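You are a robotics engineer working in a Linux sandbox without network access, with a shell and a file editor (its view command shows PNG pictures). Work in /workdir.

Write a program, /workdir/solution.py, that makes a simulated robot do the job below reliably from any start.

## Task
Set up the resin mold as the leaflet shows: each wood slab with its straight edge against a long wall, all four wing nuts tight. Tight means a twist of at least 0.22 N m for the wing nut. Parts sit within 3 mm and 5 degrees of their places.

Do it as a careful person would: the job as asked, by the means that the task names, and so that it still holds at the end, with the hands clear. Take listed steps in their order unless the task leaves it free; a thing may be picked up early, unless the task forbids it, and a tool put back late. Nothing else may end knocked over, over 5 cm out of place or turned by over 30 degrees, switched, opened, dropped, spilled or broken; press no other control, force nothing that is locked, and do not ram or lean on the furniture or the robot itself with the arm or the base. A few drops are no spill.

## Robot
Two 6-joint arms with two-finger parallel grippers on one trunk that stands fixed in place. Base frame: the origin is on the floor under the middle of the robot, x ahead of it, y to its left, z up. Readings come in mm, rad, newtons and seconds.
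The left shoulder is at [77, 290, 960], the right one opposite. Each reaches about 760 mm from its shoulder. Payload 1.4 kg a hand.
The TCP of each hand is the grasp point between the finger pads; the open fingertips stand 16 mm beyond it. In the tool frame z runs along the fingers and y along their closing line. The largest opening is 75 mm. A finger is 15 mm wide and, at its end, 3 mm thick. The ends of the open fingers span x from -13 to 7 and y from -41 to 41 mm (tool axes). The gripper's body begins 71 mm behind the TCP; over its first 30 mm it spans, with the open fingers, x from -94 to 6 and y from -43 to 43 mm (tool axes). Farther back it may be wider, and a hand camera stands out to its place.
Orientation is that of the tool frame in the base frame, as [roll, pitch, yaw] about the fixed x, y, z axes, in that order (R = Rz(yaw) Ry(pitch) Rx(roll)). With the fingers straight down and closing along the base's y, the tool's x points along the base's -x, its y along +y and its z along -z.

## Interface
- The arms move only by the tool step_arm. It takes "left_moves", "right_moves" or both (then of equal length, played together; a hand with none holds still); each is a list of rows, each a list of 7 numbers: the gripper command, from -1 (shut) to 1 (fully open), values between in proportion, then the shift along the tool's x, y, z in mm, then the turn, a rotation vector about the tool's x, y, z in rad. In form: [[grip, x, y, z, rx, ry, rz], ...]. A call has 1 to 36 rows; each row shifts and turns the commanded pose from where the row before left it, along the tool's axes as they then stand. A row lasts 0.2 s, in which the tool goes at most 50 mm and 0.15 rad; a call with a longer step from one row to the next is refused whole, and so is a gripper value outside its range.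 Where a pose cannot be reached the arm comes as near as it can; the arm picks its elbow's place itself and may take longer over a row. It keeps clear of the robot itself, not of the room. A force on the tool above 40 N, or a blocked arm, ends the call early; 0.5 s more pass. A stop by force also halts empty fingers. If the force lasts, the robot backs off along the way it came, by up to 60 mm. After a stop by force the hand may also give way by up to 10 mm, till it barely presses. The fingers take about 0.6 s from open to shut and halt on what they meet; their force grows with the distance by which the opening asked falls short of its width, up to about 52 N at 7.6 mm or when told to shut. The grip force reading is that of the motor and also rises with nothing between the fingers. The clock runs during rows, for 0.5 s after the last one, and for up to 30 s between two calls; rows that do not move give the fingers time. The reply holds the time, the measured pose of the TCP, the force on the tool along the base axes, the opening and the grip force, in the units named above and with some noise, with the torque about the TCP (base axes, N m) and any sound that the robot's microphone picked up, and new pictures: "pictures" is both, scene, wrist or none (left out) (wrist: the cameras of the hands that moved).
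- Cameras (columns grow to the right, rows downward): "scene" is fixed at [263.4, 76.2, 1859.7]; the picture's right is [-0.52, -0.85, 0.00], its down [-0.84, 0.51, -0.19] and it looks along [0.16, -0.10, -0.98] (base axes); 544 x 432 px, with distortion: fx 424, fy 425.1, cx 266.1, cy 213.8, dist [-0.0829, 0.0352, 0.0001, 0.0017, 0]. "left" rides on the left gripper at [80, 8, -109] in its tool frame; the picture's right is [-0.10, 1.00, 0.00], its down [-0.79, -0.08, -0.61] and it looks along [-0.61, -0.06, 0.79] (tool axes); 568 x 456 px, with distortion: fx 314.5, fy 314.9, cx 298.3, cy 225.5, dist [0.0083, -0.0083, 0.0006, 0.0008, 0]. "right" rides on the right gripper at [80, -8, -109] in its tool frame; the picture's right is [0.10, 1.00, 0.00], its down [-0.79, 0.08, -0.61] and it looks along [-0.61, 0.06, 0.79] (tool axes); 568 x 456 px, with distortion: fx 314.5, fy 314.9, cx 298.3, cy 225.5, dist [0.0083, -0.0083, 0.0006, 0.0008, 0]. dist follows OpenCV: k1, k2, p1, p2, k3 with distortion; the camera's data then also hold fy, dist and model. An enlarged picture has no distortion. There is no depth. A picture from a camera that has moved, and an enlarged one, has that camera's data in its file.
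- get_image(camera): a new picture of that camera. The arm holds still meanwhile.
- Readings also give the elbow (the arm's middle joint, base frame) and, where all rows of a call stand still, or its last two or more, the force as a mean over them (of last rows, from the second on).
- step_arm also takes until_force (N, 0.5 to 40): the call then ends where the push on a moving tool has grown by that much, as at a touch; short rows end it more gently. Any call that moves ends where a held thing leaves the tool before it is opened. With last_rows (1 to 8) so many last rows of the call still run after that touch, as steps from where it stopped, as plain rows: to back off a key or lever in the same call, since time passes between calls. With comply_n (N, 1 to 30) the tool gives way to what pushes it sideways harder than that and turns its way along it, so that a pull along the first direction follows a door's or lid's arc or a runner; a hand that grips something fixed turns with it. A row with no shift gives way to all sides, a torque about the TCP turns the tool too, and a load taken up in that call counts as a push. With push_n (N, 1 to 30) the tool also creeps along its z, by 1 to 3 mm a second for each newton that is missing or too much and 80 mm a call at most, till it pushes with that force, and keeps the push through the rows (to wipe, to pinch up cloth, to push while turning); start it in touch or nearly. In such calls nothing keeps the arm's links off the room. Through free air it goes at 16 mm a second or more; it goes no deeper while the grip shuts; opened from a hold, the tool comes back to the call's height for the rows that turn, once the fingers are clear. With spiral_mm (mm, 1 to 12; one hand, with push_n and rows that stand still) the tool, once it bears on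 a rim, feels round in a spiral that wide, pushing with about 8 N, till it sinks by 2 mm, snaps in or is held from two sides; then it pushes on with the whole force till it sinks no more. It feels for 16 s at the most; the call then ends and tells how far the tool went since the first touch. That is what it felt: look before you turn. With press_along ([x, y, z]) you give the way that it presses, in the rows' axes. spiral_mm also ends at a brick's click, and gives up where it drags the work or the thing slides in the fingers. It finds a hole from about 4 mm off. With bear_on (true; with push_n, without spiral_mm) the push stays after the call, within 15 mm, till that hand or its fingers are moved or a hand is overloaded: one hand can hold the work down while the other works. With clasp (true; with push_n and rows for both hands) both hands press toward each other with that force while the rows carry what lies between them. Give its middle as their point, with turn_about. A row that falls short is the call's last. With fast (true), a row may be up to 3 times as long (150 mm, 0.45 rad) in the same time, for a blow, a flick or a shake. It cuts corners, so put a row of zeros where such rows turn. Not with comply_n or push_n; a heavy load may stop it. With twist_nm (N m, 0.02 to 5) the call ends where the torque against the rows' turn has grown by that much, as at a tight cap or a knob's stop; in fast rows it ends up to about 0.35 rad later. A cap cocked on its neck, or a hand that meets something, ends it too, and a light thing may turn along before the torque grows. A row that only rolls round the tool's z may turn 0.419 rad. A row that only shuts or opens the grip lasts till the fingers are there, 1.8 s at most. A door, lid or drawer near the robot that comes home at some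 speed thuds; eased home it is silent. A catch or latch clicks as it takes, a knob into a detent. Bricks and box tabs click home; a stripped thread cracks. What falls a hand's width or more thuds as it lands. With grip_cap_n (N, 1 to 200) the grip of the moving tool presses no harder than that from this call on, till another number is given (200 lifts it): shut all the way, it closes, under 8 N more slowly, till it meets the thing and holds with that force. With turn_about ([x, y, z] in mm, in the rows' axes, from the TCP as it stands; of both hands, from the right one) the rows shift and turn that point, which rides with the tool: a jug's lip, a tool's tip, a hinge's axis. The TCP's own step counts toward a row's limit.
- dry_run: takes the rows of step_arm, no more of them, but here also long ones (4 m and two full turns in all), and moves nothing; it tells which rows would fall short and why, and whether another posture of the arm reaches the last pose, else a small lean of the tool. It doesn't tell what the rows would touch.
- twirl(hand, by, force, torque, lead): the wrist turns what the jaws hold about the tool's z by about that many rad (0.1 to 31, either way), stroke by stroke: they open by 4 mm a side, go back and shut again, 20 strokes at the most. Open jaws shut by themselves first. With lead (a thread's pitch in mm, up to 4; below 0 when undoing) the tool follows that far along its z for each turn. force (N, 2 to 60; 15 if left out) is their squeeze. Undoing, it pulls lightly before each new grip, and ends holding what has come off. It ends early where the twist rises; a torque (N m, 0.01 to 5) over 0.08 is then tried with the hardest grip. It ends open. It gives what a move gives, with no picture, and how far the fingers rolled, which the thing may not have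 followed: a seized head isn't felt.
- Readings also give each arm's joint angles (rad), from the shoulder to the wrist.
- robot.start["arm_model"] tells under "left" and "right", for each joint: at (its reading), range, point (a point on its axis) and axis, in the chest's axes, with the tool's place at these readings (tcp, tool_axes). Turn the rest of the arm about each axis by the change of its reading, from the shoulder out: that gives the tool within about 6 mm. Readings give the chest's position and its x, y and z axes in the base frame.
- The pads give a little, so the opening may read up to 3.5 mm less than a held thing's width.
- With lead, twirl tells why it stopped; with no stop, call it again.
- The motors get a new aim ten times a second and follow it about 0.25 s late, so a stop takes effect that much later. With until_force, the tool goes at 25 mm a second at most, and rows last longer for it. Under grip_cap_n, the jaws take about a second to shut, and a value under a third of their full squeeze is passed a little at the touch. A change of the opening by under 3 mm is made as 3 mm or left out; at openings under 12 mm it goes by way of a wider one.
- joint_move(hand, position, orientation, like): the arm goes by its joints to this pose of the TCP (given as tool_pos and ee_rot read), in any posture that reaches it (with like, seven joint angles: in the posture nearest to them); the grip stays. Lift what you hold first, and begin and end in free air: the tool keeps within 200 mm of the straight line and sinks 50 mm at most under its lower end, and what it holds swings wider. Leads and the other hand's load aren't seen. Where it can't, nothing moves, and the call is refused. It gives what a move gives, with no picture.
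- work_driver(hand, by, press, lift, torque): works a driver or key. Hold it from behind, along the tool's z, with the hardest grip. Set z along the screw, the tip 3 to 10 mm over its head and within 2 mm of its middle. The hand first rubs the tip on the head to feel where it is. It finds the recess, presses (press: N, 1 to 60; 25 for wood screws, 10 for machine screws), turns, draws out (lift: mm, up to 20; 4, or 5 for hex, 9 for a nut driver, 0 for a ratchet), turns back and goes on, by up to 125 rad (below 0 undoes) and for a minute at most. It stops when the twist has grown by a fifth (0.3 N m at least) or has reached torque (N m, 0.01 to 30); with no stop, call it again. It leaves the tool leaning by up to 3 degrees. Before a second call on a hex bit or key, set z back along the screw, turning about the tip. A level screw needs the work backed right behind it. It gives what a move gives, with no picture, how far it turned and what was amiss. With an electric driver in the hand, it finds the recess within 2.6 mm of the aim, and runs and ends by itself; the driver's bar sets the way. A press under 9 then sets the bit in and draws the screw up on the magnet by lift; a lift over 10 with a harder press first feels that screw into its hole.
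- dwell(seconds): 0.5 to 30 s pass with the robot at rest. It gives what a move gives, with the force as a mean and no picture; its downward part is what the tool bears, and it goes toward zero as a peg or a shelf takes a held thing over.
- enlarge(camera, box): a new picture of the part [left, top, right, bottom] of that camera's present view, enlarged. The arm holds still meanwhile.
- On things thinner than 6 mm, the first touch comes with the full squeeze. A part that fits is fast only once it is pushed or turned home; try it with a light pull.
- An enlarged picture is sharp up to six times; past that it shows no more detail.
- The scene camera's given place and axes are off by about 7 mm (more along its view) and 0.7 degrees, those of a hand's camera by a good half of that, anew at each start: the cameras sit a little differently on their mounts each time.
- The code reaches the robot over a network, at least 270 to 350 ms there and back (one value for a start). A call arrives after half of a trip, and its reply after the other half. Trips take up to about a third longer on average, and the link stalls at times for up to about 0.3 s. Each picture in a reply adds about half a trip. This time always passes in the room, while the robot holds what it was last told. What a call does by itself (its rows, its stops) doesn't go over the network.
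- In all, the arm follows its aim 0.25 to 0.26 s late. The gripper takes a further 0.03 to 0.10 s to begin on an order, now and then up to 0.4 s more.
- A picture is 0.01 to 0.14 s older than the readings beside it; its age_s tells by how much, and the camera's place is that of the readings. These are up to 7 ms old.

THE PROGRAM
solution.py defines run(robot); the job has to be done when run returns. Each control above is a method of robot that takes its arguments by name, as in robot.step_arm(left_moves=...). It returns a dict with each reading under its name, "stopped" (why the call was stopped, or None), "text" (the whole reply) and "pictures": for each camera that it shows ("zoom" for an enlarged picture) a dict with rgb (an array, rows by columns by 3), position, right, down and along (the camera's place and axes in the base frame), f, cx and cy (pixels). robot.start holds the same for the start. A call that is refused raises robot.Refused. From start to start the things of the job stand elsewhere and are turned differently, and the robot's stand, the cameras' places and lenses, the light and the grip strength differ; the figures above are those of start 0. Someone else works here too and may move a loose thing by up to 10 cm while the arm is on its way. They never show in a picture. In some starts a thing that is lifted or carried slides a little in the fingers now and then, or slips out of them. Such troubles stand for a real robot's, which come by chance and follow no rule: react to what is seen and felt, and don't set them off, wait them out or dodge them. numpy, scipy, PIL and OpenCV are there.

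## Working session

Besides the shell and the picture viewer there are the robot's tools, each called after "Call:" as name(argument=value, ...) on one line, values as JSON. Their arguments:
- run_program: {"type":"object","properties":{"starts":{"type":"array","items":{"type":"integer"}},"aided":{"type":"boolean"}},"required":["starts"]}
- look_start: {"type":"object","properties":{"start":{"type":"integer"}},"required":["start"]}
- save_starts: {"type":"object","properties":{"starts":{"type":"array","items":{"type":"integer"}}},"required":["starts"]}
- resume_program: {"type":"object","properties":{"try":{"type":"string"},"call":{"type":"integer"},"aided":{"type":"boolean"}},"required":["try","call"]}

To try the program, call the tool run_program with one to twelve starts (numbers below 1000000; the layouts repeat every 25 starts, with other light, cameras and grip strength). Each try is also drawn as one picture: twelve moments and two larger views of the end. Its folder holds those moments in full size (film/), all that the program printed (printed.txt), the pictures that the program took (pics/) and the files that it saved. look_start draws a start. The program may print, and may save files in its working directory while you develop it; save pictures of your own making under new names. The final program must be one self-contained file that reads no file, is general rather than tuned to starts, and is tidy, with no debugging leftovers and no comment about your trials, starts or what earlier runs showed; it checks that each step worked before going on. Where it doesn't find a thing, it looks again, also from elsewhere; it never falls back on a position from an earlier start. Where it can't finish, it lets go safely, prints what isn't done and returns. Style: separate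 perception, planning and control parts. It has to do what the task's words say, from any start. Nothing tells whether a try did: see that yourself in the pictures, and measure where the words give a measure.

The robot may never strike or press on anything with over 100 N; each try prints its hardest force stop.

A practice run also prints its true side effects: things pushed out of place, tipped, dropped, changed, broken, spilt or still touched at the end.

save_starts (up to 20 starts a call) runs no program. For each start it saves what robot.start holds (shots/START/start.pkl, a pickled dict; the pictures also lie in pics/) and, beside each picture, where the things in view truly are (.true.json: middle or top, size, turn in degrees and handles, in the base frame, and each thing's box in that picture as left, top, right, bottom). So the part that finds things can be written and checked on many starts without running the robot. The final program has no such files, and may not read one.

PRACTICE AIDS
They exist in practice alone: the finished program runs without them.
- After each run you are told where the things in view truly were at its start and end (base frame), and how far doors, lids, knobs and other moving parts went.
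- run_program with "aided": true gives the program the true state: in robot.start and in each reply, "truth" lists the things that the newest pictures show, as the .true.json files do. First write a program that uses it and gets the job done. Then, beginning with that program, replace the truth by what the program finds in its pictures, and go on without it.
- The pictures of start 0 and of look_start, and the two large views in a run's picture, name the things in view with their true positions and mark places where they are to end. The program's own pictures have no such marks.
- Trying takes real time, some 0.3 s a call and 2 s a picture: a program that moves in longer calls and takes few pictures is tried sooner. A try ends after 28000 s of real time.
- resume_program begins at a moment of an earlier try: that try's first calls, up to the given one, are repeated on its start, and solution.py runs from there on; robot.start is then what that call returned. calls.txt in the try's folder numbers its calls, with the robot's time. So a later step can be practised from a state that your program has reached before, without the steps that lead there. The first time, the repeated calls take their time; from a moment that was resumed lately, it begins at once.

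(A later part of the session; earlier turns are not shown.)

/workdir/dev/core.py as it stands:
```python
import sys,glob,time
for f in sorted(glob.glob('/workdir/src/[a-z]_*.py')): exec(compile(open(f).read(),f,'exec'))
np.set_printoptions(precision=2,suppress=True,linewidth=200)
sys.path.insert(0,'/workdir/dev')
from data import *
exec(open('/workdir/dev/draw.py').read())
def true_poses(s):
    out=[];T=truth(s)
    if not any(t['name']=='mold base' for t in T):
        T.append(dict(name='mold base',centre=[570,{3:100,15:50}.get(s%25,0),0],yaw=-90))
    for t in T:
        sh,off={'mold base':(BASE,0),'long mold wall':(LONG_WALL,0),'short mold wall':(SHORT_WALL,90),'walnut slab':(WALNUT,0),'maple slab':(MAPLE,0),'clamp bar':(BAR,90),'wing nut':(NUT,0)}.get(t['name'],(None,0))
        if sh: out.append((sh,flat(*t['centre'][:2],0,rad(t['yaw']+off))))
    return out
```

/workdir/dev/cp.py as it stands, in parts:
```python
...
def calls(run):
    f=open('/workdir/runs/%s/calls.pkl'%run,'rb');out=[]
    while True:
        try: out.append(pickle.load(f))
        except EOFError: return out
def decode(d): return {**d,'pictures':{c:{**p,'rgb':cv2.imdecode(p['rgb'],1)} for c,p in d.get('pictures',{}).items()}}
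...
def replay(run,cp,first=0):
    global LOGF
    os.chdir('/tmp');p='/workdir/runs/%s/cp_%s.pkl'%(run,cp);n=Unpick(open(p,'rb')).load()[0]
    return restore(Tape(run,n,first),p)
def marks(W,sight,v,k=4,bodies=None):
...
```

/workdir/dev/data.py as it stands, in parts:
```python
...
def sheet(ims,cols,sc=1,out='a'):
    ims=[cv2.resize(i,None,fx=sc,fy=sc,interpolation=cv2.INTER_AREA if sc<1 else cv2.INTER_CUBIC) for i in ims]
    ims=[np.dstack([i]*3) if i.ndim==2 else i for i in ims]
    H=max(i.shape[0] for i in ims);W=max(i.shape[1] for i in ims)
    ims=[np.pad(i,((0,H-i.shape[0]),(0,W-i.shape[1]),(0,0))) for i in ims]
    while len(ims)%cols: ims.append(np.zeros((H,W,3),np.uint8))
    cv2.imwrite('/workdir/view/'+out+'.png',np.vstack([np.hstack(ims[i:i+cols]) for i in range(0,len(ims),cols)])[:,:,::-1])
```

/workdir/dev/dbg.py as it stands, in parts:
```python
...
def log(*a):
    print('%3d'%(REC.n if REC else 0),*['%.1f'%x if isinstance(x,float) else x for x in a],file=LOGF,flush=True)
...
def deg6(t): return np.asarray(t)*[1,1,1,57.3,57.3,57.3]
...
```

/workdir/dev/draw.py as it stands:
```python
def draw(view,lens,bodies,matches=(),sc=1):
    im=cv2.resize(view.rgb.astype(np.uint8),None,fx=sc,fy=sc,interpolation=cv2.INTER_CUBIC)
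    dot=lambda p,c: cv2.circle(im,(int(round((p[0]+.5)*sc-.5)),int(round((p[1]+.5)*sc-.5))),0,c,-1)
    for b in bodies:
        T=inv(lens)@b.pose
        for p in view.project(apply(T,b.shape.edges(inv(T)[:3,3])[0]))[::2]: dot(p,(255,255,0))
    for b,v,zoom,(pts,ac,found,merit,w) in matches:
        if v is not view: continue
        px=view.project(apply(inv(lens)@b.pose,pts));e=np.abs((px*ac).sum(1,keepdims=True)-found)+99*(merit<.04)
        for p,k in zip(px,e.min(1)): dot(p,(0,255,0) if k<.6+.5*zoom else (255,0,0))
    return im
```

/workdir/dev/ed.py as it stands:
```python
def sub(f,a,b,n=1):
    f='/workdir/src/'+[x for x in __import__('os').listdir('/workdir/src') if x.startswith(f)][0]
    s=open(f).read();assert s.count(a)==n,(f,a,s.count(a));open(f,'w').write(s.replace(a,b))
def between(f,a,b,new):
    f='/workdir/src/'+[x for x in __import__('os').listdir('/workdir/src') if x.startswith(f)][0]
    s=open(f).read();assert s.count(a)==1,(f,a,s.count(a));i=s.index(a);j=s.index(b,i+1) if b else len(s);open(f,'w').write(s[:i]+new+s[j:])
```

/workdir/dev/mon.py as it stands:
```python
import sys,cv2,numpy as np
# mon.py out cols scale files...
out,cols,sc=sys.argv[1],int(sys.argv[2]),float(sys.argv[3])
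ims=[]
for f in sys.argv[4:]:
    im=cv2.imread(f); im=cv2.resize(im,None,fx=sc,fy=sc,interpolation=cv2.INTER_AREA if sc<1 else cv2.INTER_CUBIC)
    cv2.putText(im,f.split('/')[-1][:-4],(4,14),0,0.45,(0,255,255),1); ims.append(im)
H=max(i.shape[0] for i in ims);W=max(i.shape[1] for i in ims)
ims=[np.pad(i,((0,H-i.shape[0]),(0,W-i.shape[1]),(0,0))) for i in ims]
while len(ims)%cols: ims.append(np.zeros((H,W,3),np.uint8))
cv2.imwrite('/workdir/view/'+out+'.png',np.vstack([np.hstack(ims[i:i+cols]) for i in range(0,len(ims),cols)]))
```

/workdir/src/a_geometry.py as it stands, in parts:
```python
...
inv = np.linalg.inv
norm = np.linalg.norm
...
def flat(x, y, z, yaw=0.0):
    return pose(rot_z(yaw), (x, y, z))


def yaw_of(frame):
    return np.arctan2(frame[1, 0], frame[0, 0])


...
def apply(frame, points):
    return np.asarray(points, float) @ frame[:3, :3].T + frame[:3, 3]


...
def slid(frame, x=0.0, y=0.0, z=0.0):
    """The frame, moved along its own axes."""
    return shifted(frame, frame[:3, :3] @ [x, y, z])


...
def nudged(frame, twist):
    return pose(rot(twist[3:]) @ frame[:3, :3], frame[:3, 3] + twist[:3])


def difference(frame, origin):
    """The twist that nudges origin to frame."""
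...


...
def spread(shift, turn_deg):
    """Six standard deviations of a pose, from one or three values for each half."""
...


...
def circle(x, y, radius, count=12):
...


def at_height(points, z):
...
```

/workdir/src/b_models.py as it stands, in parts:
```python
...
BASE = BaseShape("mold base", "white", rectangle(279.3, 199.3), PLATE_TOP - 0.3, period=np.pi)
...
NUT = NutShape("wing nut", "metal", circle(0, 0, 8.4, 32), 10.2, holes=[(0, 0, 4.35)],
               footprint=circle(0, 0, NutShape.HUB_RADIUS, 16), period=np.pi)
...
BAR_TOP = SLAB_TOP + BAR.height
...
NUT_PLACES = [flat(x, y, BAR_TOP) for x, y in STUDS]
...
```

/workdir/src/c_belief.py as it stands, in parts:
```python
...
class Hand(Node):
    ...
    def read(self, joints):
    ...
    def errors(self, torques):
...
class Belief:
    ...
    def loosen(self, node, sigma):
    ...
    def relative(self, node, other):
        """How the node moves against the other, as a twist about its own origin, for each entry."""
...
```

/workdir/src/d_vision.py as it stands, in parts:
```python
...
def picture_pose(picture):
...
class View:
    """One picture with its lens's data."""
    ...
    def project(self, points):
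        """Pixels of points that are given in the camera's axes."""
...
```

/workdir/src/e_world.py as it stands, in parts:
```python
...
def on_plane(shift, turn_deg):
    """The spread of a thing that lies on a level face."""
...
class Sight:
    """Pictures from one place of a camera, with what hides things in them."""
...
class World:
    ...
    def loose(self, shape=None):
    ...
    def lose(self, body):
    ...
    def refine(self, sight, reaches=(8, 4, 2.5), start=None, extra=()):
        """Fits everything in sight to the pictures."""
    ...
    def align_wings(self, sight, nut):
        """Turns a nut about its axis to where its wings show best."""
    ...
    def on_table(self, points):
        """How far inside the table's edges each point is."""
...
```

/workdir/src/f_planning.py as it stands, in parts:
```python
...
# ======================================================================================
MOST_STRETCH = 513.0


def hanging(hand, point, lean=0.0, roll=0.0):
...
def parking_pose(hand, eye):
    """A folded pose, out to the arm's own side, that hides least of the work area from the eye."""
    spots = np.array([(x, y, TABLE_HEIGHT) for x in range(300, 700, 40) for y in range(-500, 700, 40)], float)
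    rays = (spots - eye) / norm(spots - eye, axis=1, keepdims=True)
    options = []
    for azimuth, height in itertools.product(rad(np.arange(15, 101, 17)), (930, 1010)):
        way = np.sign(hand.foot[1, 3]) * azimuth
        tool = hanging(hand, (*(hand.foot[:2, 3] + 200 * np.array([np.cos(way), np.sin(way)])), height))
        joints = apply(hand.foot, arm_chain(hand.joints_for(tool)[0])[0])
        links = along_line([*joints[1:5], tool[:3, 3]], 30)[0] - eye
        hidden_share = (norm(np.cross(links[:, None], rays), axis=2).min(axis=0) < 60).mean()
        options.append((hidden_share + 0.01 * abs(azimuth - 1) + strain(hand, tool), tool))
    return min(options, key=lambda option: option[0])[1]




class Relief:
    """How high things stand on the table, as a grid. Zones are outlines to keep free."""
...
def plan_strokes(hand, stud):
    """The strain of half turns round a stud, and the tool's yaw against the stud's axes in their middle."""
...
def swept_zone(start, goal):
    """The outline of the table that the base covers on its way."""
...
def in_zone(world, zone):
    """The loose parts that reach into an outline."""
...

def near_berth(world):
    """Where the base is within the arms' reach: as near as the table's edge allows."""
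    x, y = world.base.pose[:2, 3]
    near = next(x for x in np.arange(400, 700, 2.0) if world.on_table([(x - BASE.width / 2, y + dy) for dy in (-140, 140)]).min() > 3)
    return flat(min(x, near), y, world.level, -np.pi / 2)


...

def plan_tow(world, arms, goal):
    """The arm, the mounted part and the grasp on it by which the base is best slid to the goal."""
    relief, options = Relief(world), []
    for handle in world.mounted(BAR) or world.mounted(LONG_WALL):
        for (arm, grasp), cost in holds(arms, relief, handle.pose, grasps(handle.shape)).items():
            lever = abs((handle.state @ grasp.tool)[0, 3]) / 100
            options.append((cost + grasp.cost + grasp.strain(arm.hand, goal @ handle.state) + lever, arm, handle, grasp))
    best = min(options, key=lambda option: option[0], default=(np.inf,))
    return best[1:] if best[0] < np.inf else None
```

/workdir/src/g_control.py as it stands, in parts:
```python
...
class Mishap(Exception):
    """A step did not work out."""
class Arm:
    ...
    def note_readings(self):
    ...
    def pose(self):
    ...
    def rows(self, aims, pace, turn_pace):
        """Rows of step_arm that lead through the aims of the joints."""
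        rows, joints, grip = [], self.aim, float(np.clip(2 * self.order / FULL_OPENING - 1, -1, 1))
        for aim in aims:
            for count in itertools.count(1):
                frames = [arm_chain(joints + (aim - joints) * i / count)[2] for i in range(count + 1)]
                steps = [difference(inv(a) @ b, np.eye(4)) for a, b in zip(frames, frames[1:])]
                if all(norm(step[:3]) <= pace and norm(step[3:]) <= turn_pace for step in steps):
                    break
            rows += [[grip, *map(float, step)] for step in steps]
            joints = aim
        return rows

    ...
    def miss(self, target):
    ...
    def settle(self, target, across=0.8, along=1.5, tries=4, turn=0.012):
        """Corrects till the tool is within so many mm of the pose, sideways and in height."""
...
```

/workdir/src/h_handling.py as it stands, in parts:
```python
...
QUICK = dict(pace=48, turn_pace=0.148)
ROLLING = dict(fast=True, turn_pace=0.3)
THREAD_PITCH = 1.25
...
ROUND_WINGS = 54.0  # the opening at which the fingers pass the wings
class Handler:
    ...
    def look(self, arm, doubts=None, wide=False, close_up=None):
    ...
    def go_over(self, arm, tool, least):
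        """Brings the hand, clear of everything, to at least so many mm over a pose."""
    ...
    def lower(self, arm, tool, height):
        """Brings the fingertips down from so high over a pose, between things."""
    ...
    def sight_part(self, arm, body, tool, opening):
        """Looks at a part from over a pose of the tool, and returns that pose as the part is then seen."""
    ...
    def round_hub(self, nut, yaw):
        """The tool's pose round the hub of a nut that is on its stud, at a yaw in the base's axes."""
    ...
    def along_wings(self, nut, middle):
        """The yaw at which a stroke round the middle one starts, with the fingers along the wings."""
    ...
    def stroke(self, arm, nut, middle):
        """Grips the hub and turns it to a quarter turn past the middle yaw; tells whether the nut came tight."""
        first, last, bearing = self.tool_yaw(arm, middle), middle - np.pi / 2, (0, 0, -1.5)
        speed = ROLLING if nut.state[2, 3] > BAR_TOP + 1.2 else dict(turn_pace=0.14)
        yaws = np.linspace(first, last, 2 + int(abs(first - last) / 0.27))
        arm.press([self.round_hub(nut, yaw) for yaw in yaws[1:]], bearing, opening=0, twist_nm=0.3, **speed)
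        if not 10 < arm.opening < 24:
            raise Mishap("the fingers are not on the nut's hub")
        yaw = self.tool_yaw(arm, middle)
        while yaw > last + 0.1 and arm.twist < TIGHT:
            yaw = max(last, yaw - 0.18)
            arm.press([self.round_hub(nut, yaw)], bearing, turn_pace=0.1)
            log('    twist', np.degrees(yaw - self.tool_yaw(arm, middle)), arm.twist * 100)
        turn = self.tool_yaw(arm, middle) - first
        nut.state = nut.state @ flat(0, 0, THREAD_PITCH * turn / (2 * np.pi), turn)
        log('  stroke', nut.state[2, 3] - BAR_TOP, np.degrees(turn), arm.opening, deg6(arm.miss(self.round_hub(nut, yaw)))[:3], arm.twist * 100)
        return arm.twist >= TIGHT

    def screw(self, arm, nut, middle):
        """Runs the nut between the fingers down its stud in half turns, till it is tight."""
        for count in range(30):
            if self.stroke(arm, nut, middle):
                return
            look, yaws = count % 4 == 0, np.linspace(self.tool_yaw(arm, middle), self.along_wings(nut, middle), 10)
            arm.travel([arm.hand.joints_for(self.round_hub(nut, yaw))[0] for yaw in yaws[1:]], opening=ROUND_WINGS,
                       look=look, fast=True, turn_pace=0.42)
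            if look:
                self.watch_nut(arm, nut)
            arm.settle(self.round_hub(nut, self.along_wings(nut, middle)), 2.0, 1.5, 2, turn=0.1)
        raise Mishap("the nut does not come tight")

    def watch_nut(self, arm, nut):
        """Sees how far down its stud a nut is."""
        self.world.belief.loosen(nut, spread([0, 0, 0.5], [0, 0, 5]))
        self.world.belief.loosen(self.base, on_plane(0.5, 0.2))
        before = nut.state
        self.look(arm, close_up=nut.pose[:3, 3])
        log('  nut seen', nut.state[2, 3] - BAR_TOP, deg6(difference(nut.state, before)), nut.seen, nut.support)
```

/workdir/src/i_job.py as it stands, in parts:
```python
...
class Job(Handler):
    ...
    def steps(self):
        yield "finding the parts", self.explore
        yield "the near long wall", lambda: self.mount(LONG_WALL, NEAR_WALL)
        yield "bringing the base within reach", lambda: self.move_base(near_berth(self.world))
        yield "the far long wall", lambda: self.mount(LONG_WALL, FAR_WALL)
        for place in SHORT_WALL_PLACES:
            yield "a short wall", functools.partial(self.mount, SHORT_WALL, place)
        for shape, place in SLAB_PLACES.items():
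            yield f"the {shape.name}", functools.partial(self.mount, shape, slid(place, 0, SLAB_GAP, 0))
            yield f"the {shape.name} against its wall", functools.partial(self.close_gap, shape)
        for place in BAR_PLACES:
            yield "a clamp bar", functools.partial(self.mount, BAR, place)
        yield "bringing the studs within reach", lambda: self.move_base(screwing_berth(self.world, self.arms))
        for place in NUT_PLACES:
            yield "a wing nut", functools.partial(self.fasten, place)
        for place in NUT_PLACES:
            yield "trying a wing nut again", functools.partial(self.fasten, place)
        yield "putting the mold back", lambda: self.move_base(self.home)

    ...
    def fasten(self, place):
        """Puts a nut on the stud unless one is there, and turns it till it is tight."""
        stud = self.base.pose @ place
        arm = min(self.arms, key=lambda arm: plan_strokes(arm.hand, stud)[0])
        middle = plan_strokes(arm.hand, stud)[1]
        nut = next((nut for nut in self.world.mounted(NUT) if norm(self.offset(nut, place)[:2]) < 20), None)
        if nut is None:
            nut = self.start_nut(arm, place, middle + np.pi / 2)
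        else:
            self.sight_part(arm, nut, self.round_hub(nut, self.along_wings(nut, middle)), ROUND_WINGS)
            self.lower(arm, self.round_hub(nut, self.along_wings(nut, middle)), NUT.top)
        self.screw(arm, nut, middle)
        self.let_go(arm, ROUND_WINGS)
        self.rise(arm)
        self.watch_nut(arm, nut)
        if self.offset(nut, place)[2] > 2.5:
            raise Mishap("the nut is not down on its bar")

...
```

```bash
cd /workdir && sed -n '/STEP 12/,$p' runs/017_start3/log.txt | grep -v "look" | cut -c1-110 | head -150; cat dev/data.py; ls shots | wc -l
```

```text
199 STEP 12 bringing the studs within reach
204   lower [-2.1  0.7 -2.1  0.2  0.4  0.3]
205   tow [ -2.4 204.3] 7.0 [-0.1  0.  -0.1  0.5]
206   tow [ -4.7 152.1] 7.9 [-1.   1.6  0.3  0.4]
207   tow [-6.6 98.7] 8.7 [-1.3  2.3  0.7  0.3]
208   tow [-5.  37.2] 8.6 [-1.5  1.3  0.6 -0.3]
209   tow [-1.3 -2.2] 8.3 [-1.7  0.   0.4 -0.2]
212   towed [ 2.7 -1.8  0.1 -0.   0.  -0.1]
212 checkpoint 13
212 STEP 13 a wing nut
212 plan wing nut right False 2.8 [ 384.5 -272.4] [366. -90.]
219   lower [ 1.7  0.1 -1.7  0.2  0.1 -0.1]
220   shut 16.8 17.8
221   held [ 0.4 -0.   0.2 -0.1 -0.4  0.2]
224   down [ 1.  -0.1  0.6 -0.1 -0.6  0.1]
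227 plan wing nut left True 0.0 [367.1 -90.3] [363.6 358.1]
233   lower [-1.   0.   0.1 -0.1  0.  -0.1]
234   shut 16.8 17.8
235   held [ 0.9 -0.  -0.1 -0.2 -1.   0.1]
237   line [ 1.   0.5  0.3  0.  -0.2 -0.3]
238   work [ 0.5  0.3 -6.4  0.1  0.1  0.4]
239   stroke 7.5 -180.3 16.8 [-0.7  2.7  0.6] 8.0
241   nut seen 8.0 [ 0.   0.1  0.5 -0.1  0.1  0. ] 390.5 0.9
242   stroke 7.4 -179.0 16.8 [-0.5  1.4 -0.6] 5.0
244   stroke 6.7 -180.2 16.8 [-0.2  2.2 -0.4] 5.0
246   stroke 6.1 -180.5 16.8 [-0.4  2.2 -1.4] 6.0
248   stroke 5.5 -180.2 16.8 [-0.3  2.1 -0.3] 3.0
250   nut seen 5.7 [0.  0.  0.2 0.  0.  3.4] 394.7 0.9
251   stroke 5.1 -179.6 16.8 [-0.3  1.9 -0. ] 7.0
253   stroke 4.4 -183.1 16.8 [-0.   0.7 -0.8] 3.0
255   stroke 3.8 -180.4 16.8 [-0.4  1.2 -0.6] 2.0
257   stroke 3.2 -179.3 16.8 [0.1 1.4 0.7] 6.0
259   nut seen 3.4 [-0.  -0.   0.2  0.1 -0.   4.4] 322.3 0.9
260   stroke 2.8 -180.4 16.8 [-0.3  2.4  0.1] 2.0
262   stroke 2.1 -184.3 16.8 [-0.4  1.  -0.2] 6.0
264   stroke 1.5 -179.5 16.8 [-0.1  1.9  0.7] 11.0
266    text: stopped in row 5 (left hand): the torque grew by the amount asked; the commanded pose is now the 
267     twist -4.4 45.0
268     twist -5.7 73.0
268   stroke 1.3 -52.1 15.7 [-0.9  0.4  0.2] 73.0
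272   nut seen 1.2 [-0.1  0.  -0.1  0.  -0.   2.5] 304.2 0.5
272 checkpoint 14
272 STEP 14 a wing nut
272 plan wing nut right False 3.1 [ 491.4 -331.9] [366. -90.]
279   lower [ 0.2 -1.1  0.8  0.   0.  -0. ]
280   shut 16.8 17.8
281   held [-0.5 -0.1 -0.4 -0.1  0.1  0.3]
284   down [-1.7 -3.1  1.  -0.4  0.4  0.1]
287 plan wing nut left True 0.0 [364.3 -93.3] [363.1 238.1]
294   lower [-1.8  0.8 -0.2  0.2  0.3  0.2]
295   shut 16.8 17.8
296   held [ 1.  -0.1  0.2 -0.2 -0.8  0.3]
298   line [-2.1  4.1 -1.4  0.3 -0.  -0.2]
299   line [-1.4  2.8 -0.8  0.3  0.1 -0.1]
300   line [ 0.3  0.4 -0.7  0.1  0.1  0.1]
301   work [ 1.4  0.6 -6.2  0.3 -0.5  0.4]
302   stroke 7.6 -180.2 16.8 [0.9 2.5 0.1] 8.0
304   nut seen 8.3 [-0.   0.   0.7 -0.1  0.   2.7] 391.4 0.9
305   stroke 7.7 -178.9 16.8 [ 0.3  0.9 -0.3] 6.0
307   stroke 7.1 -182.8 16.8 [ 0.3  1.  -0.8] 8.0
309   stroke 6.5 -179.7 16.8 [0.6 1.1 1.2] 5.0
311   stroke 5.8 -180.9 16.8 [0.7 1.2 0.2] 5.0
313   nut seen 5.8 [ 0.   0.  -0.1 -0.1  0.   3.2] 392.8 0.9
314   stroke 5.1 -179.5 16.8 [0.4 0.6 0.4] 9.0
316   stroke 4.5 -182.8 16.8 [0.5 1.4 1.1] 7.0
318   stroke 3.9 -180.4 16.8 [ 0.5  0.9 -0.2] 2.0
320   stroke 3.3 -180.0 16.8 [0.6 1.4 0.5] 7.0
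322   nut seen 3.3 [0.  0.  0.1 0.1 0.  3.8] 321.4 0.8
323   stroke 2.7 -179.1 16.8 [0.8 1.4 0.7] 5.0
325   stroke 2.1 -184.5 16.8 [0.7 0.7 0.4] 7.0
327   stroke 1.4 -180.1 16.8 [0.6 0.9 0. ] 7.0
329    text: stopped in row 4 (left hand): the torque grew by the amount asked; the commanded pose is now the 
330     twist -3.3 57.0
331     twist -4.6 67.0
331   stroke 1.3 -52.1 15.7 [ 0.7 -0.2  0.5] 67.0
335   nut seen 1.7 [-0.   0.   0.4 -0.   0.   2.3] 306.9 0.5
335 checkpoint 15
335 STEP 15 a wing nut
335 plan wing nut right False 6.8 [ 622.  -331.5] [410. -65.]
341   lower [-0.   0.  -1.1  0.3  0.1  0.2]
342   shut 36.4 17.8
343   held [-0.9  0.   0.7 -0.2  0.3  0. ]
346   down [-0.6 -1.7 -0.1 -0.5  0.3  0.2]
349 plan wing nut left True 0.0 [410.6 -66.3] [524.3 357.3]
356   lower [ 1.3 -0.7  1.8 -0.1 -0.2 -0.1]
357   shut 16.8 17.8
358   held [ 1.2 -0.1  0.3 -0.1 -0.9  0.4]
360   line [ 1.3  2.1 -0.8  0.1 -0.4  0.1]
361   line [-0.3  1.9 -1.6  0.4 -0.2 -0.1]
362   line [-0.7 -0.6 -3.1 -0.1  0.  -0.2]
363   line [-0.7 -0.2 -1.3 -0.1 -0.1 -0.1]
364   work [ 0.9  0.7 -7.6  0.1 -0.5  0.2]
365   stroke 6.3 -180.5 16.8 [-0.2  2.3  0.7] 4.0
367   nut seen 7.7 [-0.   0.   1.4 -0.   0.   0.9] 392.5 0.9
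369   stroke 7.1 -180.1 16.8 [ 0.5  0.7 -1. ] 5.0
371   stroke 6.5 -179.5 16.8 [0.  1.1 1.1] 7.0
373   stroke 5.9 -180.4 16.8 [ 0.3  1.2 -0.5] 3.0
375   stroke 5.3 -179.4 16.8 [0.5 0.2 0. ] 5.0
377   nut seen 5.3 [ 0.  -0.   0.  -0.  -0.   3.2] 321.0 0.9
378   stroke 4.7 -180.6 16.8 [ 0.2  1.6 -0.2] 5.0
380   stroke 4.0 -183.1 16.8 [0.4 0.2 0.4] 4.0
382   stroke 3.4 -179.6 16.8 [0.4 0.3 0. ] 10.0
384   stroke 2.8 -180.5 16.8 [ 0.6  1.1 -0.5] -3.0
386   nut seen 2.9 [ 0.  -0.   0.1 -0.   0.   3.2] 321.7 0.9
387   stroke 2.3 -179.9 16.8 [-0.2  2.9  0.1] 8.0
389   stroke 1.6 -182.7 16.8 [-0.1  2.7 -0. ] 7.0
391   stroke 1.0 -179.7 16.8 [ 0.1  2.7 -0.7] 14.0
393    text: stopped in row 8 (left hand): the torque grew by the amount asked; the commanded pose is now the 
394     twist -3.6 47.0
395     twist -5.1 65.0
395   stroke 0.8 -51.5 15.7 [-1.1  1.1  1.6] 65.0
399   nut seen 1.3 [ 0.2  0.1  0.5  0.  -0.   1.7] 301.1 0.5
399 checkpoint 16
399 STEP 16 a wing nut
399 plan wing nut right False 9.0 [ 705.6 -241.4] [432. -40.]
405   lower [ 0.5  1.3  0.6 -0.  -0.1  0. ]
406   shut 36.4 17.8
407   held [-1.1  0.1 -0.5  0.   0.4  0. ]
410   down [-0.5 -2.   0.2 -0.4  0.2 -0.1]
413 plan wing nut left True 0.0 [433.  -43.3] [523.7 237.3]
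418   lower [-1.4 -0.8  0.7  0.2  0.2 -0.2]
419   shut 16.8 17.8
420   held [ 0.3  0.  -0.2  0.  -0.3 -0.4]
422   line [ 0.7 -1.2  2.  -0.7 -0.2  0. ]
423   line [ 0.2 -0.3  0.6  0.1 -0.2 -0. ]
424   work [ 1.9 -0.1 -6.3  0.3 -0.4  0.2]
425   stroke 7.6 -179.4 16.8 [-0.3  1.5  1.9] 7.0
427   nut seen 8.0 [-0.   0.1  0.3 -0.  -0.  -1.3] 389.1 0.9
430   stroke 7.3 -179.4 16.8 [0.3 2.1 0.5] 8.0
433   stroke 6.7 -180.2 16.8 [ 0.3  2.6 -0.1] 6.0
435   stroke 6.1 -179.4 16.8 [0.5 2.2 0.7] 5.0
437   stroke 5.5 -180.3 16.8 [ 0.1  1.3 -0. ] 6.0
439   nut seen 5.3 [ 0.   0.  -0.1  0.   0.   3.3] 393.0 0.8
440   stroke 4.7 -180.1 16.8 [0.9 1.2 0.7] 3.0
442   stroke 4.1 -183.4 16.8 [1.3 0.5 0.5] 9.0
444   stroke 3.4 -179.5 16.8 [ 0.8  1.1 -0.2] 5.0
446   stroke 2.8 -180.5 16.8 [1.1 1.  1.3] 4.0
448   nut seen 3.2 [-0.   0.   0.4  0.  -0.   3.7] 323.3 0.9
450   stroke 2.6 -183.1 16.8 [0.7 2.5 0. ] 3.0
452   stroke 2.0 -180.1 16.8 [ 0.6  1.8 -0.8] 6.0
454   stroke 1.3 -180.4 16.8 [ 0.7  1.1 -0.4] 8.0
456    text: stopped in row 5 (left hand): the torque grew by the amount asked; the commanded pose is now the 
457     twist -4.0 66.0
457   stroke 1.2 -48.8 15.7 [-0.   0.   0.4] 66.0
461   nut seen 1.5 [-0.1  0.   0.3 -0.   0.   5.7] 306.3 0.5
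461 checkpoint 17
461 STEP 17 trying a wing nut again
466   lower [ 0.5  0.1 -1.5 -0.3  0.3  0.1]
467    text: stopped in row 3 (left hand): the torque grew by the amount asked; the commanded pose is now the 
468     twist -3.3 42.0
import pickle,cv2,numpy as np,json,glob,re
def load(s,run='007'):
    D=pickle.load(open(f'/workdir/runs/{run}_start{s}/D.pkl','rb'))
    for d in D: d['rgb']=cv2.imdecode(d['rgb'],1)
    return D
def truth(s):
    th={}
    for c in ['scene','left','right']:
        for t in json.load(open(f'/workdir/shots/{s%25}/pics/000_{c}.true.json'))['things']:
            th[(t['name'],tuple(t['centre']))]=t
    return list(th.values())
def sheet(ims,cols,sc=1,out='a'):
    ims=[cv2.resize(i,None,fx=sc,fy=sc,interpolation=cv2.INTER_AREA if sc<1 else cv2.INTER_CUBIC) for i in ims]
    ims=[np.dstack([i]*3) if i.ndim==2 else i for i in ims]
    H=max(i.shape[0] for i in ims);W=max(i.shape[1] for i in ims)
    ims=[np.pad(i,((0,H-i.shape[0]),(0,W-i.shape[1]),(0,0))) for i in ims]
    while len(ims)%cols: ims.append(np.zeros((H,W,3),np.uint8))
    cv2.imwrite('/workdir/view/'+out+'.png',np.vstack([np.hstack(ims[i:i+cols]) for i in range(0,len(ims),cols)])[:,:,::-1])
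25
```

```bash
cd /workdir && awk '$1>=440 && $1<=466' runs/017_start10/log.txt | cut -c1-130; python - <<'E'
exec(open('/workdir/dev/core.py').read())
for s in range(25):
    P=true_poses(s)
    d=lambda p:min(norm(p[:2,3]-(60,y)) for y in(-300,300))
    print(s,[tuple(int(v) for v in p[:2,3]) for sh,p in P if sh is BASE],' '.join('(%d,%d:%d)'%(*p[:2,3],d(p)) for sh,p in P if sh is NUT and d(p)>600),'|',' '.join('%s(%d,%d:%d)'%(sh.name[:2],*p[:2,3],d(p)) for sh,p in P if sh not in (NUT,BASE) and d(p)>620))
E
```

```text
441    look l 1167 0.94 
441   nut seen 2.1 [ 0.   0.   0.1 -0.   0.   0.7] 312.1 0.9
443   stroke 1.5 -180.9 16.8 [-0.9  2.4 -0.3] 4.0
445   stroke 0.9 -179.2 16.8 [-0.7  2.  -0.1] 6.0
447   stroke 0.2 -180.3 16.8 [-0.5  3.2 -1.1] 10.0
451    text: stopped in row 5 (left hand): the torque grew by the amount asked; the commanded pose is now the measured one
451 MISHAP the fingers are not on the nut's hub
456    look l 1297 0.88 win 274 0.57
459   lower [ 0.2 -0.1  1.7  0.1  0.1 -0.2]
460    text: stopped in row 4 (left hand): the torque grew by the amount asked; the commanded pose is now the measured one
461     twist -2.5 42.0
462     twist -1.7 29.0
463     twist -0.9 8.0
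464     twist -1.3 12.0
465     twist -3.9 57.0
466     twist -5.5 78.0
466   stroke 0.1 -59.2 16.0 [-2.9  0.5  2.1] 78.0
0 [(570, 0)] (709,-273:649) | 
1 [(570, 150)] (759,-195:706) | 
2 [(570, 100)]  | cl(671,533:653)
3 [(570, 100)] (699,-241:641) | 
4 [(570, 0)] (721,-403:668) | 
5 [(570, 150)]  | 
6 [(570, 50)]  | 
7 [(570, 0)] (659,-398:606) | 
8 [(570, 0)] (766,-436:718) | 
9 [(570, 50)]  | 
10 [(570, 0)] (688,-369:631) | 
11 [(570, 50)] (759,-298:699) | 
12 [(570, 150)] (672,-317:612) (776,-189:724) | 
13 [(520, 200)]  | 
14 [(570, 0)] (767,-304:707) | 
15 [(570, 50)]  | cl(664,495:634)
16 [(570, 0)] (687,-356:629) (751,-314:691) | cl(672,430:625)
17 [(570, 0)] (723,-316:663) | 
18 [(570, 50)]  | 
19 [(570, 0)] (712,-373:656) | cl(690,446:646)
20 [(570, 50)] (676,-317:616) | 
21 [(470, 200)]  | 
22 [(570, 0)]  | 
23 [(570, 0)] (695,-421:646) | 
24 [(570, 0)] (752,-279:692) | 
```

```bash
cd /workdir && tail -12 runs/010_start1/log.txt | cut -c1-150; ls runs/010_start1 runs/010_start1/film; awk '$1>=373 && $1<=391' runs/017_start8/log.txt | cut -c1-130
```

```text
 18    look r 680 0.97 
 19    look r 812 0.95 sho 68 0.66
 20 lost [] 340.0 [577.  153.9 737.9]
 20 checkpoint seen
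 20 plan long wall left True 0.2 [496.  153.7 752.9]
 21    look l 697 1.00 
 23   reach [ 1.  -2.5 -1.1  0.1  0.  -0.1]
 24   shut 21.8 21.6
 25    look l 670 0.98 
 25   held [ 1.4  0.1 -0.7  0.2  0.9  0.2]
 25 checkpoint 025
 26    text: stopped in row 5 (left hand): the held thing left the tool; the commanded pose is now the measured one
runs/010_start1:
calls.pkl
calls.txt
cp_025.pkl
cp_seen.pkl
film
film.png
log.txt
ov
pics
printed.txt
solution.py

runs/010_start1/film:
00_0s.png
01_5s.png
02_5s.png
03_31s.png
04_36s.png
05_41s.png
06_57s.png
07_65s.png
08_74s.png
09_80s.png
10_87s.png
11_88s.png
373    text: stopped in row 8 (right hand): the torque grew by the amount asked; the commanded pose is now the measured one
374     twist -2.9 58.0
375     twist -4.1 67.0
375   stroke 0.8 -53.0 15.8 [-0.4  2.4  0.8] 67.0
379    look r 1190 0.84 wal 27 0.58 cla 30 0.60 win 295 0.46
379   nut seen 1.0 [-0.1 -0.   0.2 -0.   0.   4.9] 294.5 0.5
379 checkpoint 16
379 STEP 16 a wing nut
379 plan wing nut right False 11.6 [ 759.2 -441.6] [ 486. -490.]
381    look r 442 0.09 win 442 0.09
381 MISHAP the wing nut is not where it was
389 survey lost []
389 plan wing nut right False 11.7 [ 759.4 -441.6] [ 486. -490.]
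391    look r 441 0.07 win 441 0.07
391 MISHAP the wing nut is not where it was
```

```bash
cd /workdir && python dev/mon.py a 2 1.0 runs/010_start1/film/10_87s.png runs/010_start1/film/11_88s.png; python - <<'E'
exec(open('/workdir/dev/cp.py').read())
C=calls('017_start10')
for i in range(446,453):
    n,k,d=C[i];print(i,n,{a:(len(b) if isinstance(b,list) else b) for a,b in k.items()},d['left_grip_width'],d['left_finger_force'],d['left_ft_torque'],d['left_wrist_force'],d['left_tool_pos'],d['left_ee_rot'],d['stopped'])
E
```

```text
446 step_arm {'left_moves': 10, 'pictures': 'none', 'fast': True} 53.8 0.0 [0.0, 0.01, -0.02] [0.8, 0.3, -0.6] [525.5, 356.6, 811.9] [-3.133, -0.038, -1.47] None
447 step_arm {'left_moves': 26, 'pictures': 'none', 'twist_nm': 0.3} 16.8 58.1 [0.02, 0.01, 0.1] [2.9, 0.0, 1.3] [520.6, 351.3, 807.9] [-3.138, 0.053, 1.667] None
448 step_arm {'left_moves': 10, 'pictures': 'none', 'fast': True} 53.8 0.0 [0.05, -0.03, -0.14] [2.7, 3.8, -0.5] [526.3, 373.0, 808.0] [-3.126, 0.0, -1.461] None
449 step_arm {'left_moves': 1, 'pictures': 'none'} 53.8 0.1 [0.04, 0.0, -0.18] [0.4, 4.9, -1.1] [525.2, 371.2, 808.3] [-3.119, 0.002, -1.457] None
450 step_arm {'left_moves': 1, 'pictures': 'none'} 53.8 0.0 [0.08, -0.01, -0.18] [-1.1, 6.0, 0.3] [525.2, 370.5, 807.8] [-3.127, 0.007, -1.466] None
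451 step_arm {'left_moves': 25, 'pictures': 'none', 'twist_nm': 0.3} 2.7 58.0 [0.15, -0.07, 0.09] [0.7, -0.3, -0.7] [528.8, 371.0, 807.6] [-3.137, 0.024, -1.716] stopped in row 5 (left hand): the torque grew by the amount asked; the commanded pose is now the measured one
452 step_arm {'left_moves': 1, 'pictures': 'none'} 2.7 57.3 [0.03, -0.2, 0.12] [-3.9, 4.9, -3.3] [527.7, 368.8, 807.9] [3.136, 0.014, -1.719] None
```

View /workdir/view/a.png

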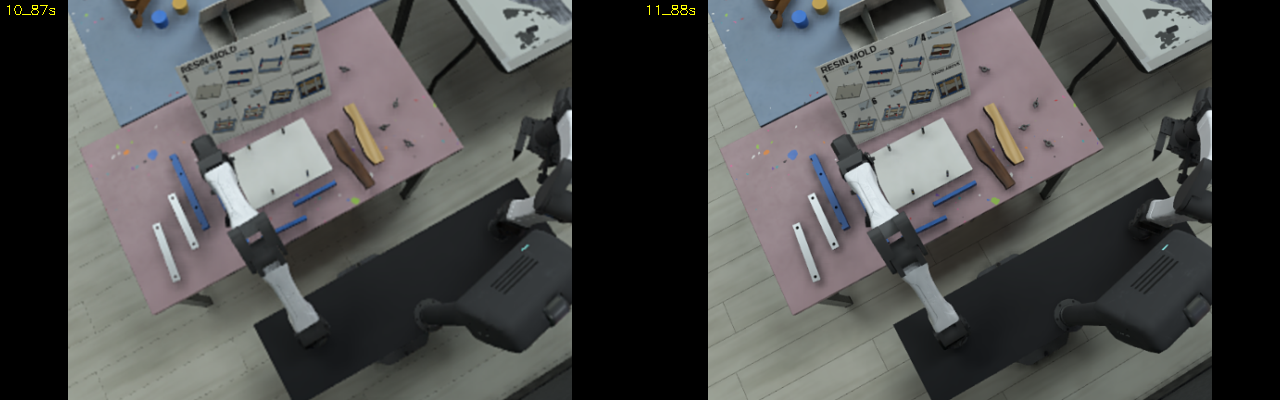

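```bash
cd /workdir && python - <<'E'
exec(open('dev/ed.py').read())
sub('f_','MOST_STRETCH = 513.0\n','MOST_STRETCH = 513.0\nOVERHANG = 28.0  # how far the base may stand out over the table\'s edge\n')
between('f_','def near_berth(world):','def plan_tow',
'''def supported(world, berth):
    """Whether the base rests safely on the table at this place."""
    return world.on_table(apply(berth, at_height(BASE.outline + [0, OVERHANG] * (BASE.outline < 0), 0))).min() > 0


def near_berth(world):
    """Where the base is within the arms' reach: as near as the table's edge allows."""
    x, y = world.base.pose[:2, 3]
    berths = (flat(near, y, world.level, -np.pi / 2) for near in np.arange(400, x, 2.0))
    return next((berth for berth in berths if supported(world, berth)), world.base.pose)


def screwing_berth(world, arms):
    """The nearest place for the base, along the table's edge, at which an arm can turn round every stud."""
    near, options = near_berth(world), []
    for y in np.arange(-320, 321, 20):
        berth = flat(near[0, 3], y, world.level, -np.pi / 2)
        worst = max(min(plan_strokes(arm.hand, berth @ place)[0] for arm in arms) for place in NUT_PLACES)
        if worst < np.inf and supported(world, slid(berth, 0, 6, 0)):
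            crowd = len(in_zone(world, swept_zone(world.base.pose, berth)))
            options.append((3 * worst + abs(y - near[1, 3]) / 150 + 5 * crowd, berth))
    return min(options, key=lambda option: option[0])[1] if options else near


''')
sub('f_','''    return min(options, key=lambda option: option[0])[1]




class Relief''','''    return min(options, key=lambda option: option[0])[1]


class Relief''')
sub('g_','''            for count in itertools.count(1):
''','''            for count in itertools.count(1 + int(np.abs(aim - joints)[1:4].max() * 300 / pace)):
''')
sub('h_','ROLLING = dict(fast=True, turn_pace=0.3)','ROLLING = dict(fast=True, pace=15, turn_pace=0.3)')
sub('h_','else dict(turn_pace=0.14)','else dict(pace=15, turn_pace=0.14)')
sub('h_','look=look, fast=True, turn_pace=0.42)','look=look, fast=True, pace=20, turn_pace=0.42)')
sub('h_','''            arm.settle(self.round_hub(nut, self.along_wings(nut, middle)), 2.0, 1.5, 2, turn=0.1)
''','''            start = self.round_hub(nut, self.along_wings(nut, middle))
            arm.settle(start, 2.0, 1.5, 2, turn=0.1)
            if norm(arm.miss(start)[:3]) > 6:
                raise Mishap("the fingers did not get back round the nut")
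''')
between('h_','    def watch_nut(self',None,'''    def watch_nut(self, arm, nut):
        """Sees how the wings of a nut on its stud stand, and how far down it is."""
        world, before = self.world, nut.state
        world.belief.loosen(self.base, on_plane(0.5, 0.2))
        sight = self.look(arm, {self.base: on_plane(8, 3)}, close_up=nut.pose[:3, 3])
        world.align_wings(sight, nut)
        world.belief.loosen(nut, spread([0, 0, 0.7], [0, 0, 5]))
        world.refine(sight, (4, 2.5))
        log('  nut seen', nut.state[2, 3] - BAR_TOP, deg6(difference(nut.state, before)), nut.seen, nut.support)
''')
sub('i_','''        for place in NUT_PLACES:
            yield "trying a wing nut again", functools.partial(self.fasten, place)
''','')
sub('i_','''            self.sight_part(arm, nut, self.round_hub(nut, self.along_wings(nut, middle)), ROUND_WINGS)
            self.lower(arm, self.round_hub(nut, self.along_wings(nut, middle)), NUT.top)
''','''            arm.order = ROUND_WINGS
            self.go_over(arm, self.round_hub(nut, middle), 30)
            self.watch_nut(arm, nut)
            if nut.support < 0.5:
                self.world.lose(nut)
                raise Mishap("the nut is no longer on its stud")
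            self.lower(arm, self.round_hub(nut, self.along_wings(nut, middle)), NUT.top + 5)
''')
E
cat > dev/t14.py <<'E'
exec(open('/workdir/dev/cp.py').read())
J=replay('017_start8','16');W=J.world;arm=J.arms[1];nut=W.loose(NUT)[0]
C=calls('017_start8')
for i in (380,381): print(C[i][0],list(C[i][1]))
J.rig.reply=decode(C[380][2]);[a.note_readings() for a in J.arms]
sight=Sight(arm.camera,[View(J.rig.reply['pictures']['right']),View(decode(C[381][2])['pictures']['zoom'])],arm.screens)
print(nut.pose[:3,3],arm.pose[:3,3],arm.camera.pose[:3,3],arm.joints,sight.table)
R=W.belief.relative(nut,arm.camera);print(deg6(np.sqrt(np.diag(R@W.belief.covariance@R.T))))
R=W.belief.relative(arm.hand,W.table);print(deg6(np.sqrt(np.diag(R@W.belief.covariance@R.T))))
sheet([marks(W,sight,v,2,[nut]) for v in sight.views],2,.7)
E
python dev/t14.py
```

```text
step_arm ['right_moves', 'pictures']
enlarge ['camera', 'box']
[ 759.2 -441.6  740.9] [ 752.4 -444.2  805.1] [ 615.7 -430.9  804.3] [-0.2  1.4  0.4  0.3  0.1  0. ] [0.1 0.  5. ]
[0.6 1.1 0.6 0.1 0.1 0.5]
[0.9 1.4 0.6 0.1 0.1 0.2]
```

View /workdir/view/a.png

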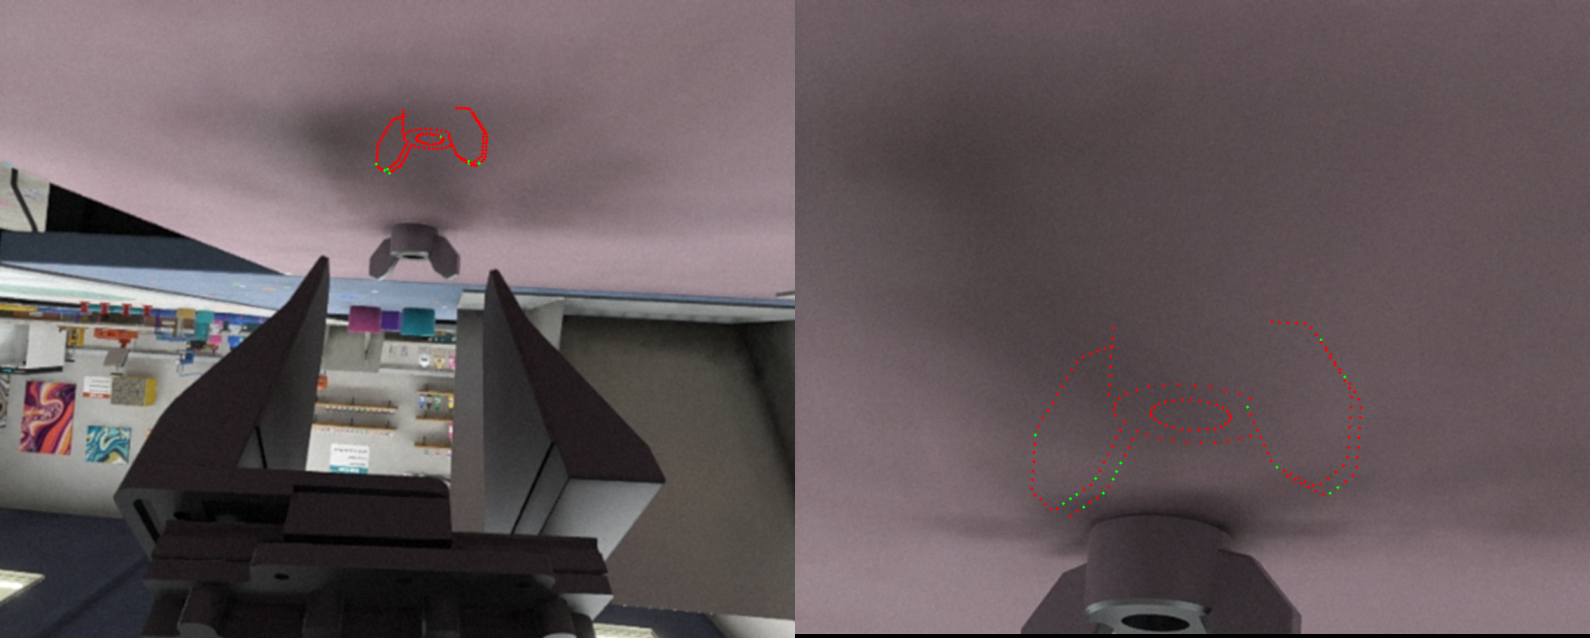

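```bash
cd /workdir && cat >> dev/t14.py <<'E'
pic=J.rig.reply['pictures']['right']
np.set_printoptions(precision=3)
print('given vs believed',deg6(difference(picture_pose(pic),arm.camera.pose)),pic.get('age_s'))
print('joints',arm.joints,J.rig.reply['right_joint angles'],'err',arm.hand.errors(arm.hand.torques),arm.hand.torques)
print(arm.hand.state.reshape(4,6));print(arm.camera.pose)
print(J.rig.reply['text'][:900])
print(W.outline.max(0),W.outline.min(0))
E
python dev/t14.py; awk '$1>=335 && $1<=405' runs/017_start3/log.txt | grep -E "look r|plan"
```

```text
step_arm ['right_moves', 'pictures']
enlarge ['camera', 'box']
[ 759.2 -441.6  740.9] [ 752.4 -444.2  805.1] [ 615.7 -430.9  804.3] [-0.2  1.4  0.4  0.3  0.1  0. ] [0.1 0.  5. ]
[0.6 1.1 0.6 0.1 0.1 0.5]
[0.9 1.4 0.6 0.1 0.1 0.2]
given vs believed [ 8.615 -0.276  7.686 -0.014 -4.126 -0.729] 0.05
joints [-0.218  1.44   0.407  0.285  0.073  0.018] [-0.218, 1.442, 0.0, 0.403, 0.286, 1.497, -0.019] err [-0.005  0.028 -0.005  0.069 -0.003  0.03 ] [ 0.    10.933  4.771  1.061 -0.018 -0.   ]
[[ 5.568  0.7   -1.075  0.002 -0.021 -0.   ]
 [-0.008  0.018 -0.006  0.055 -0.003  0.03 ]
 [ 0.     0.001  0.     0.015  0.037  0.   ]
 [ 0.003  0.001  0.    -0.002  0.001 -0.   ]]
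[[   0.076   -0.022    0.997  615.685]
 [   0.995    0.068   -0.075 -430.924]
 [  -0.066    0.997    0.027  804.314]
 [   0.       0.       0.       1.   ]]
clock: 936.7
left_tool_pos: [138.9, 488.0, 935.5]
left_ee_rot: [3.121, 0.042, -1.92]
left_wrist_force: [0.3, 0.1, 0.5]
left_ft_torque: [-0.05, -0.03, -0.01]
left_grip_width: 29.3
left_finger_force: 0.0
left_joint angles: [-1.168, -0.113, 0.0, 2.103, 1.112, 1.593, 0.054]
left_elbow: [55.9, 291.0, 1221.7]
right_tool_pos: [759.3, -443.4, 821.0]
right_ee_rot: [3.098, 1.012, 2.958]
right_wrist_force: [-3.0, 0.2, 0.0]
right_ft_torque: [-0.05, -0.03, 0.01]
right_grip_width: 53.8
right_finger_force: 0.0
right_joint angles: [-0.218, 1.442, 0.0, 0.403, 0.286, 1.497, -0.019]
right_elbow: [335.0, -361.0, 994.0]
right joints allow a turn about the tool's z of: [2.094, -1.92]
chest position: [-0.0, -0.1, 960.0]
chest axes: [[1.0, 0.0, 0.0], [0.0, 1.0, 0.0], [0.0, 0.0, 1.0]]
[898. 546.] [ 326. -556.]
335 plan wing nut right False 6.8 [ 622.  -331.5] [410. -65.]
338    look r 572 0.77 
343    look r 280 0.86 
344    look r 197 0.89 
349    look r 221 0.88 
349 plan wing nut left True 0.0 [410.6 -66.3] [524.3 357.3]
399 plan wing nut right False 9.0 [ 705.6 -241.4] [432. -40.]
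402    look r 437 0.70 
```

```bash
cd /workdir && cat >> dev/t14.py <<'E'
from scipy.optimize import least_squares
v=sight.views[0];cam=arm.camera.pose
im=cv2.resize(v.rgb.astype(np.uint8),None,fx=2,fy=2,interpolation=cv2.INTER_CUBIC)
def draw(T,col):
    for P in (np.array([(898,y,740) for y in range(-556,500,8)]),np.array([(x,-552,740) for x in range(640,898,4)]),apply(flat(766,-436,740,yaw_of(nut.pose)),NUT.rim),apply(flat(766,-436,740,yaw_of(nut.pose)),NUT.sole)):
        for p in v.project(apply(inv(T),P)): cv2.circle(im,(int(p[0]*2),int(p[1]*2)),1,col,-1)
draw(cam,(255,255,0))
def ray(px): return np.r_[(np.array(px)/1.4-v.centre)/v.focal,1]
def res(x):
    T=nudged(cam,x);o=T[:3,3]
    def hit(px,z): d=T[:3,:3]@ray(px);return o+d*(z-o[2])/d[2]
    def on_line(px,a,b):
        n=np.cross(np.array(a)-o,np.array(b)-o);return 314*(n/norm(n))@(T[:3,:3]@ray(px))
    r=[on_line((420,277),(898,0,740),(898,1,740)),on_line((700,291),(898,0,740),(898,1,740)),on_line((0,160),(700,-552,740),(800,-552,740)),on_line((280,270),(700,-552,740),(800,-552,740))]
    r+=list(v.project(apply(inv(T),[766,-436,750.2]))-np.array([414,256])/1.4)
    return np.r_[r,x/spread(10,8)]
x=least_squares(res,np.zeros(6),x_scale=spread(10,8)).x;print('solved',deg6(x),res(x))
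draw(nudged(cam,x),(0,255,0));sheet([im],1)
E
python dev/t14.py | tail -1
```

```text
solved [-21.368  14.292 -21.467   0.217   4.516  -1.279] [ 0.484 -0.659 -0.327 -0.425  0.328 -0.865 -2.137  1.429 -2.147  0.027  0.564 -0.16 ]
```

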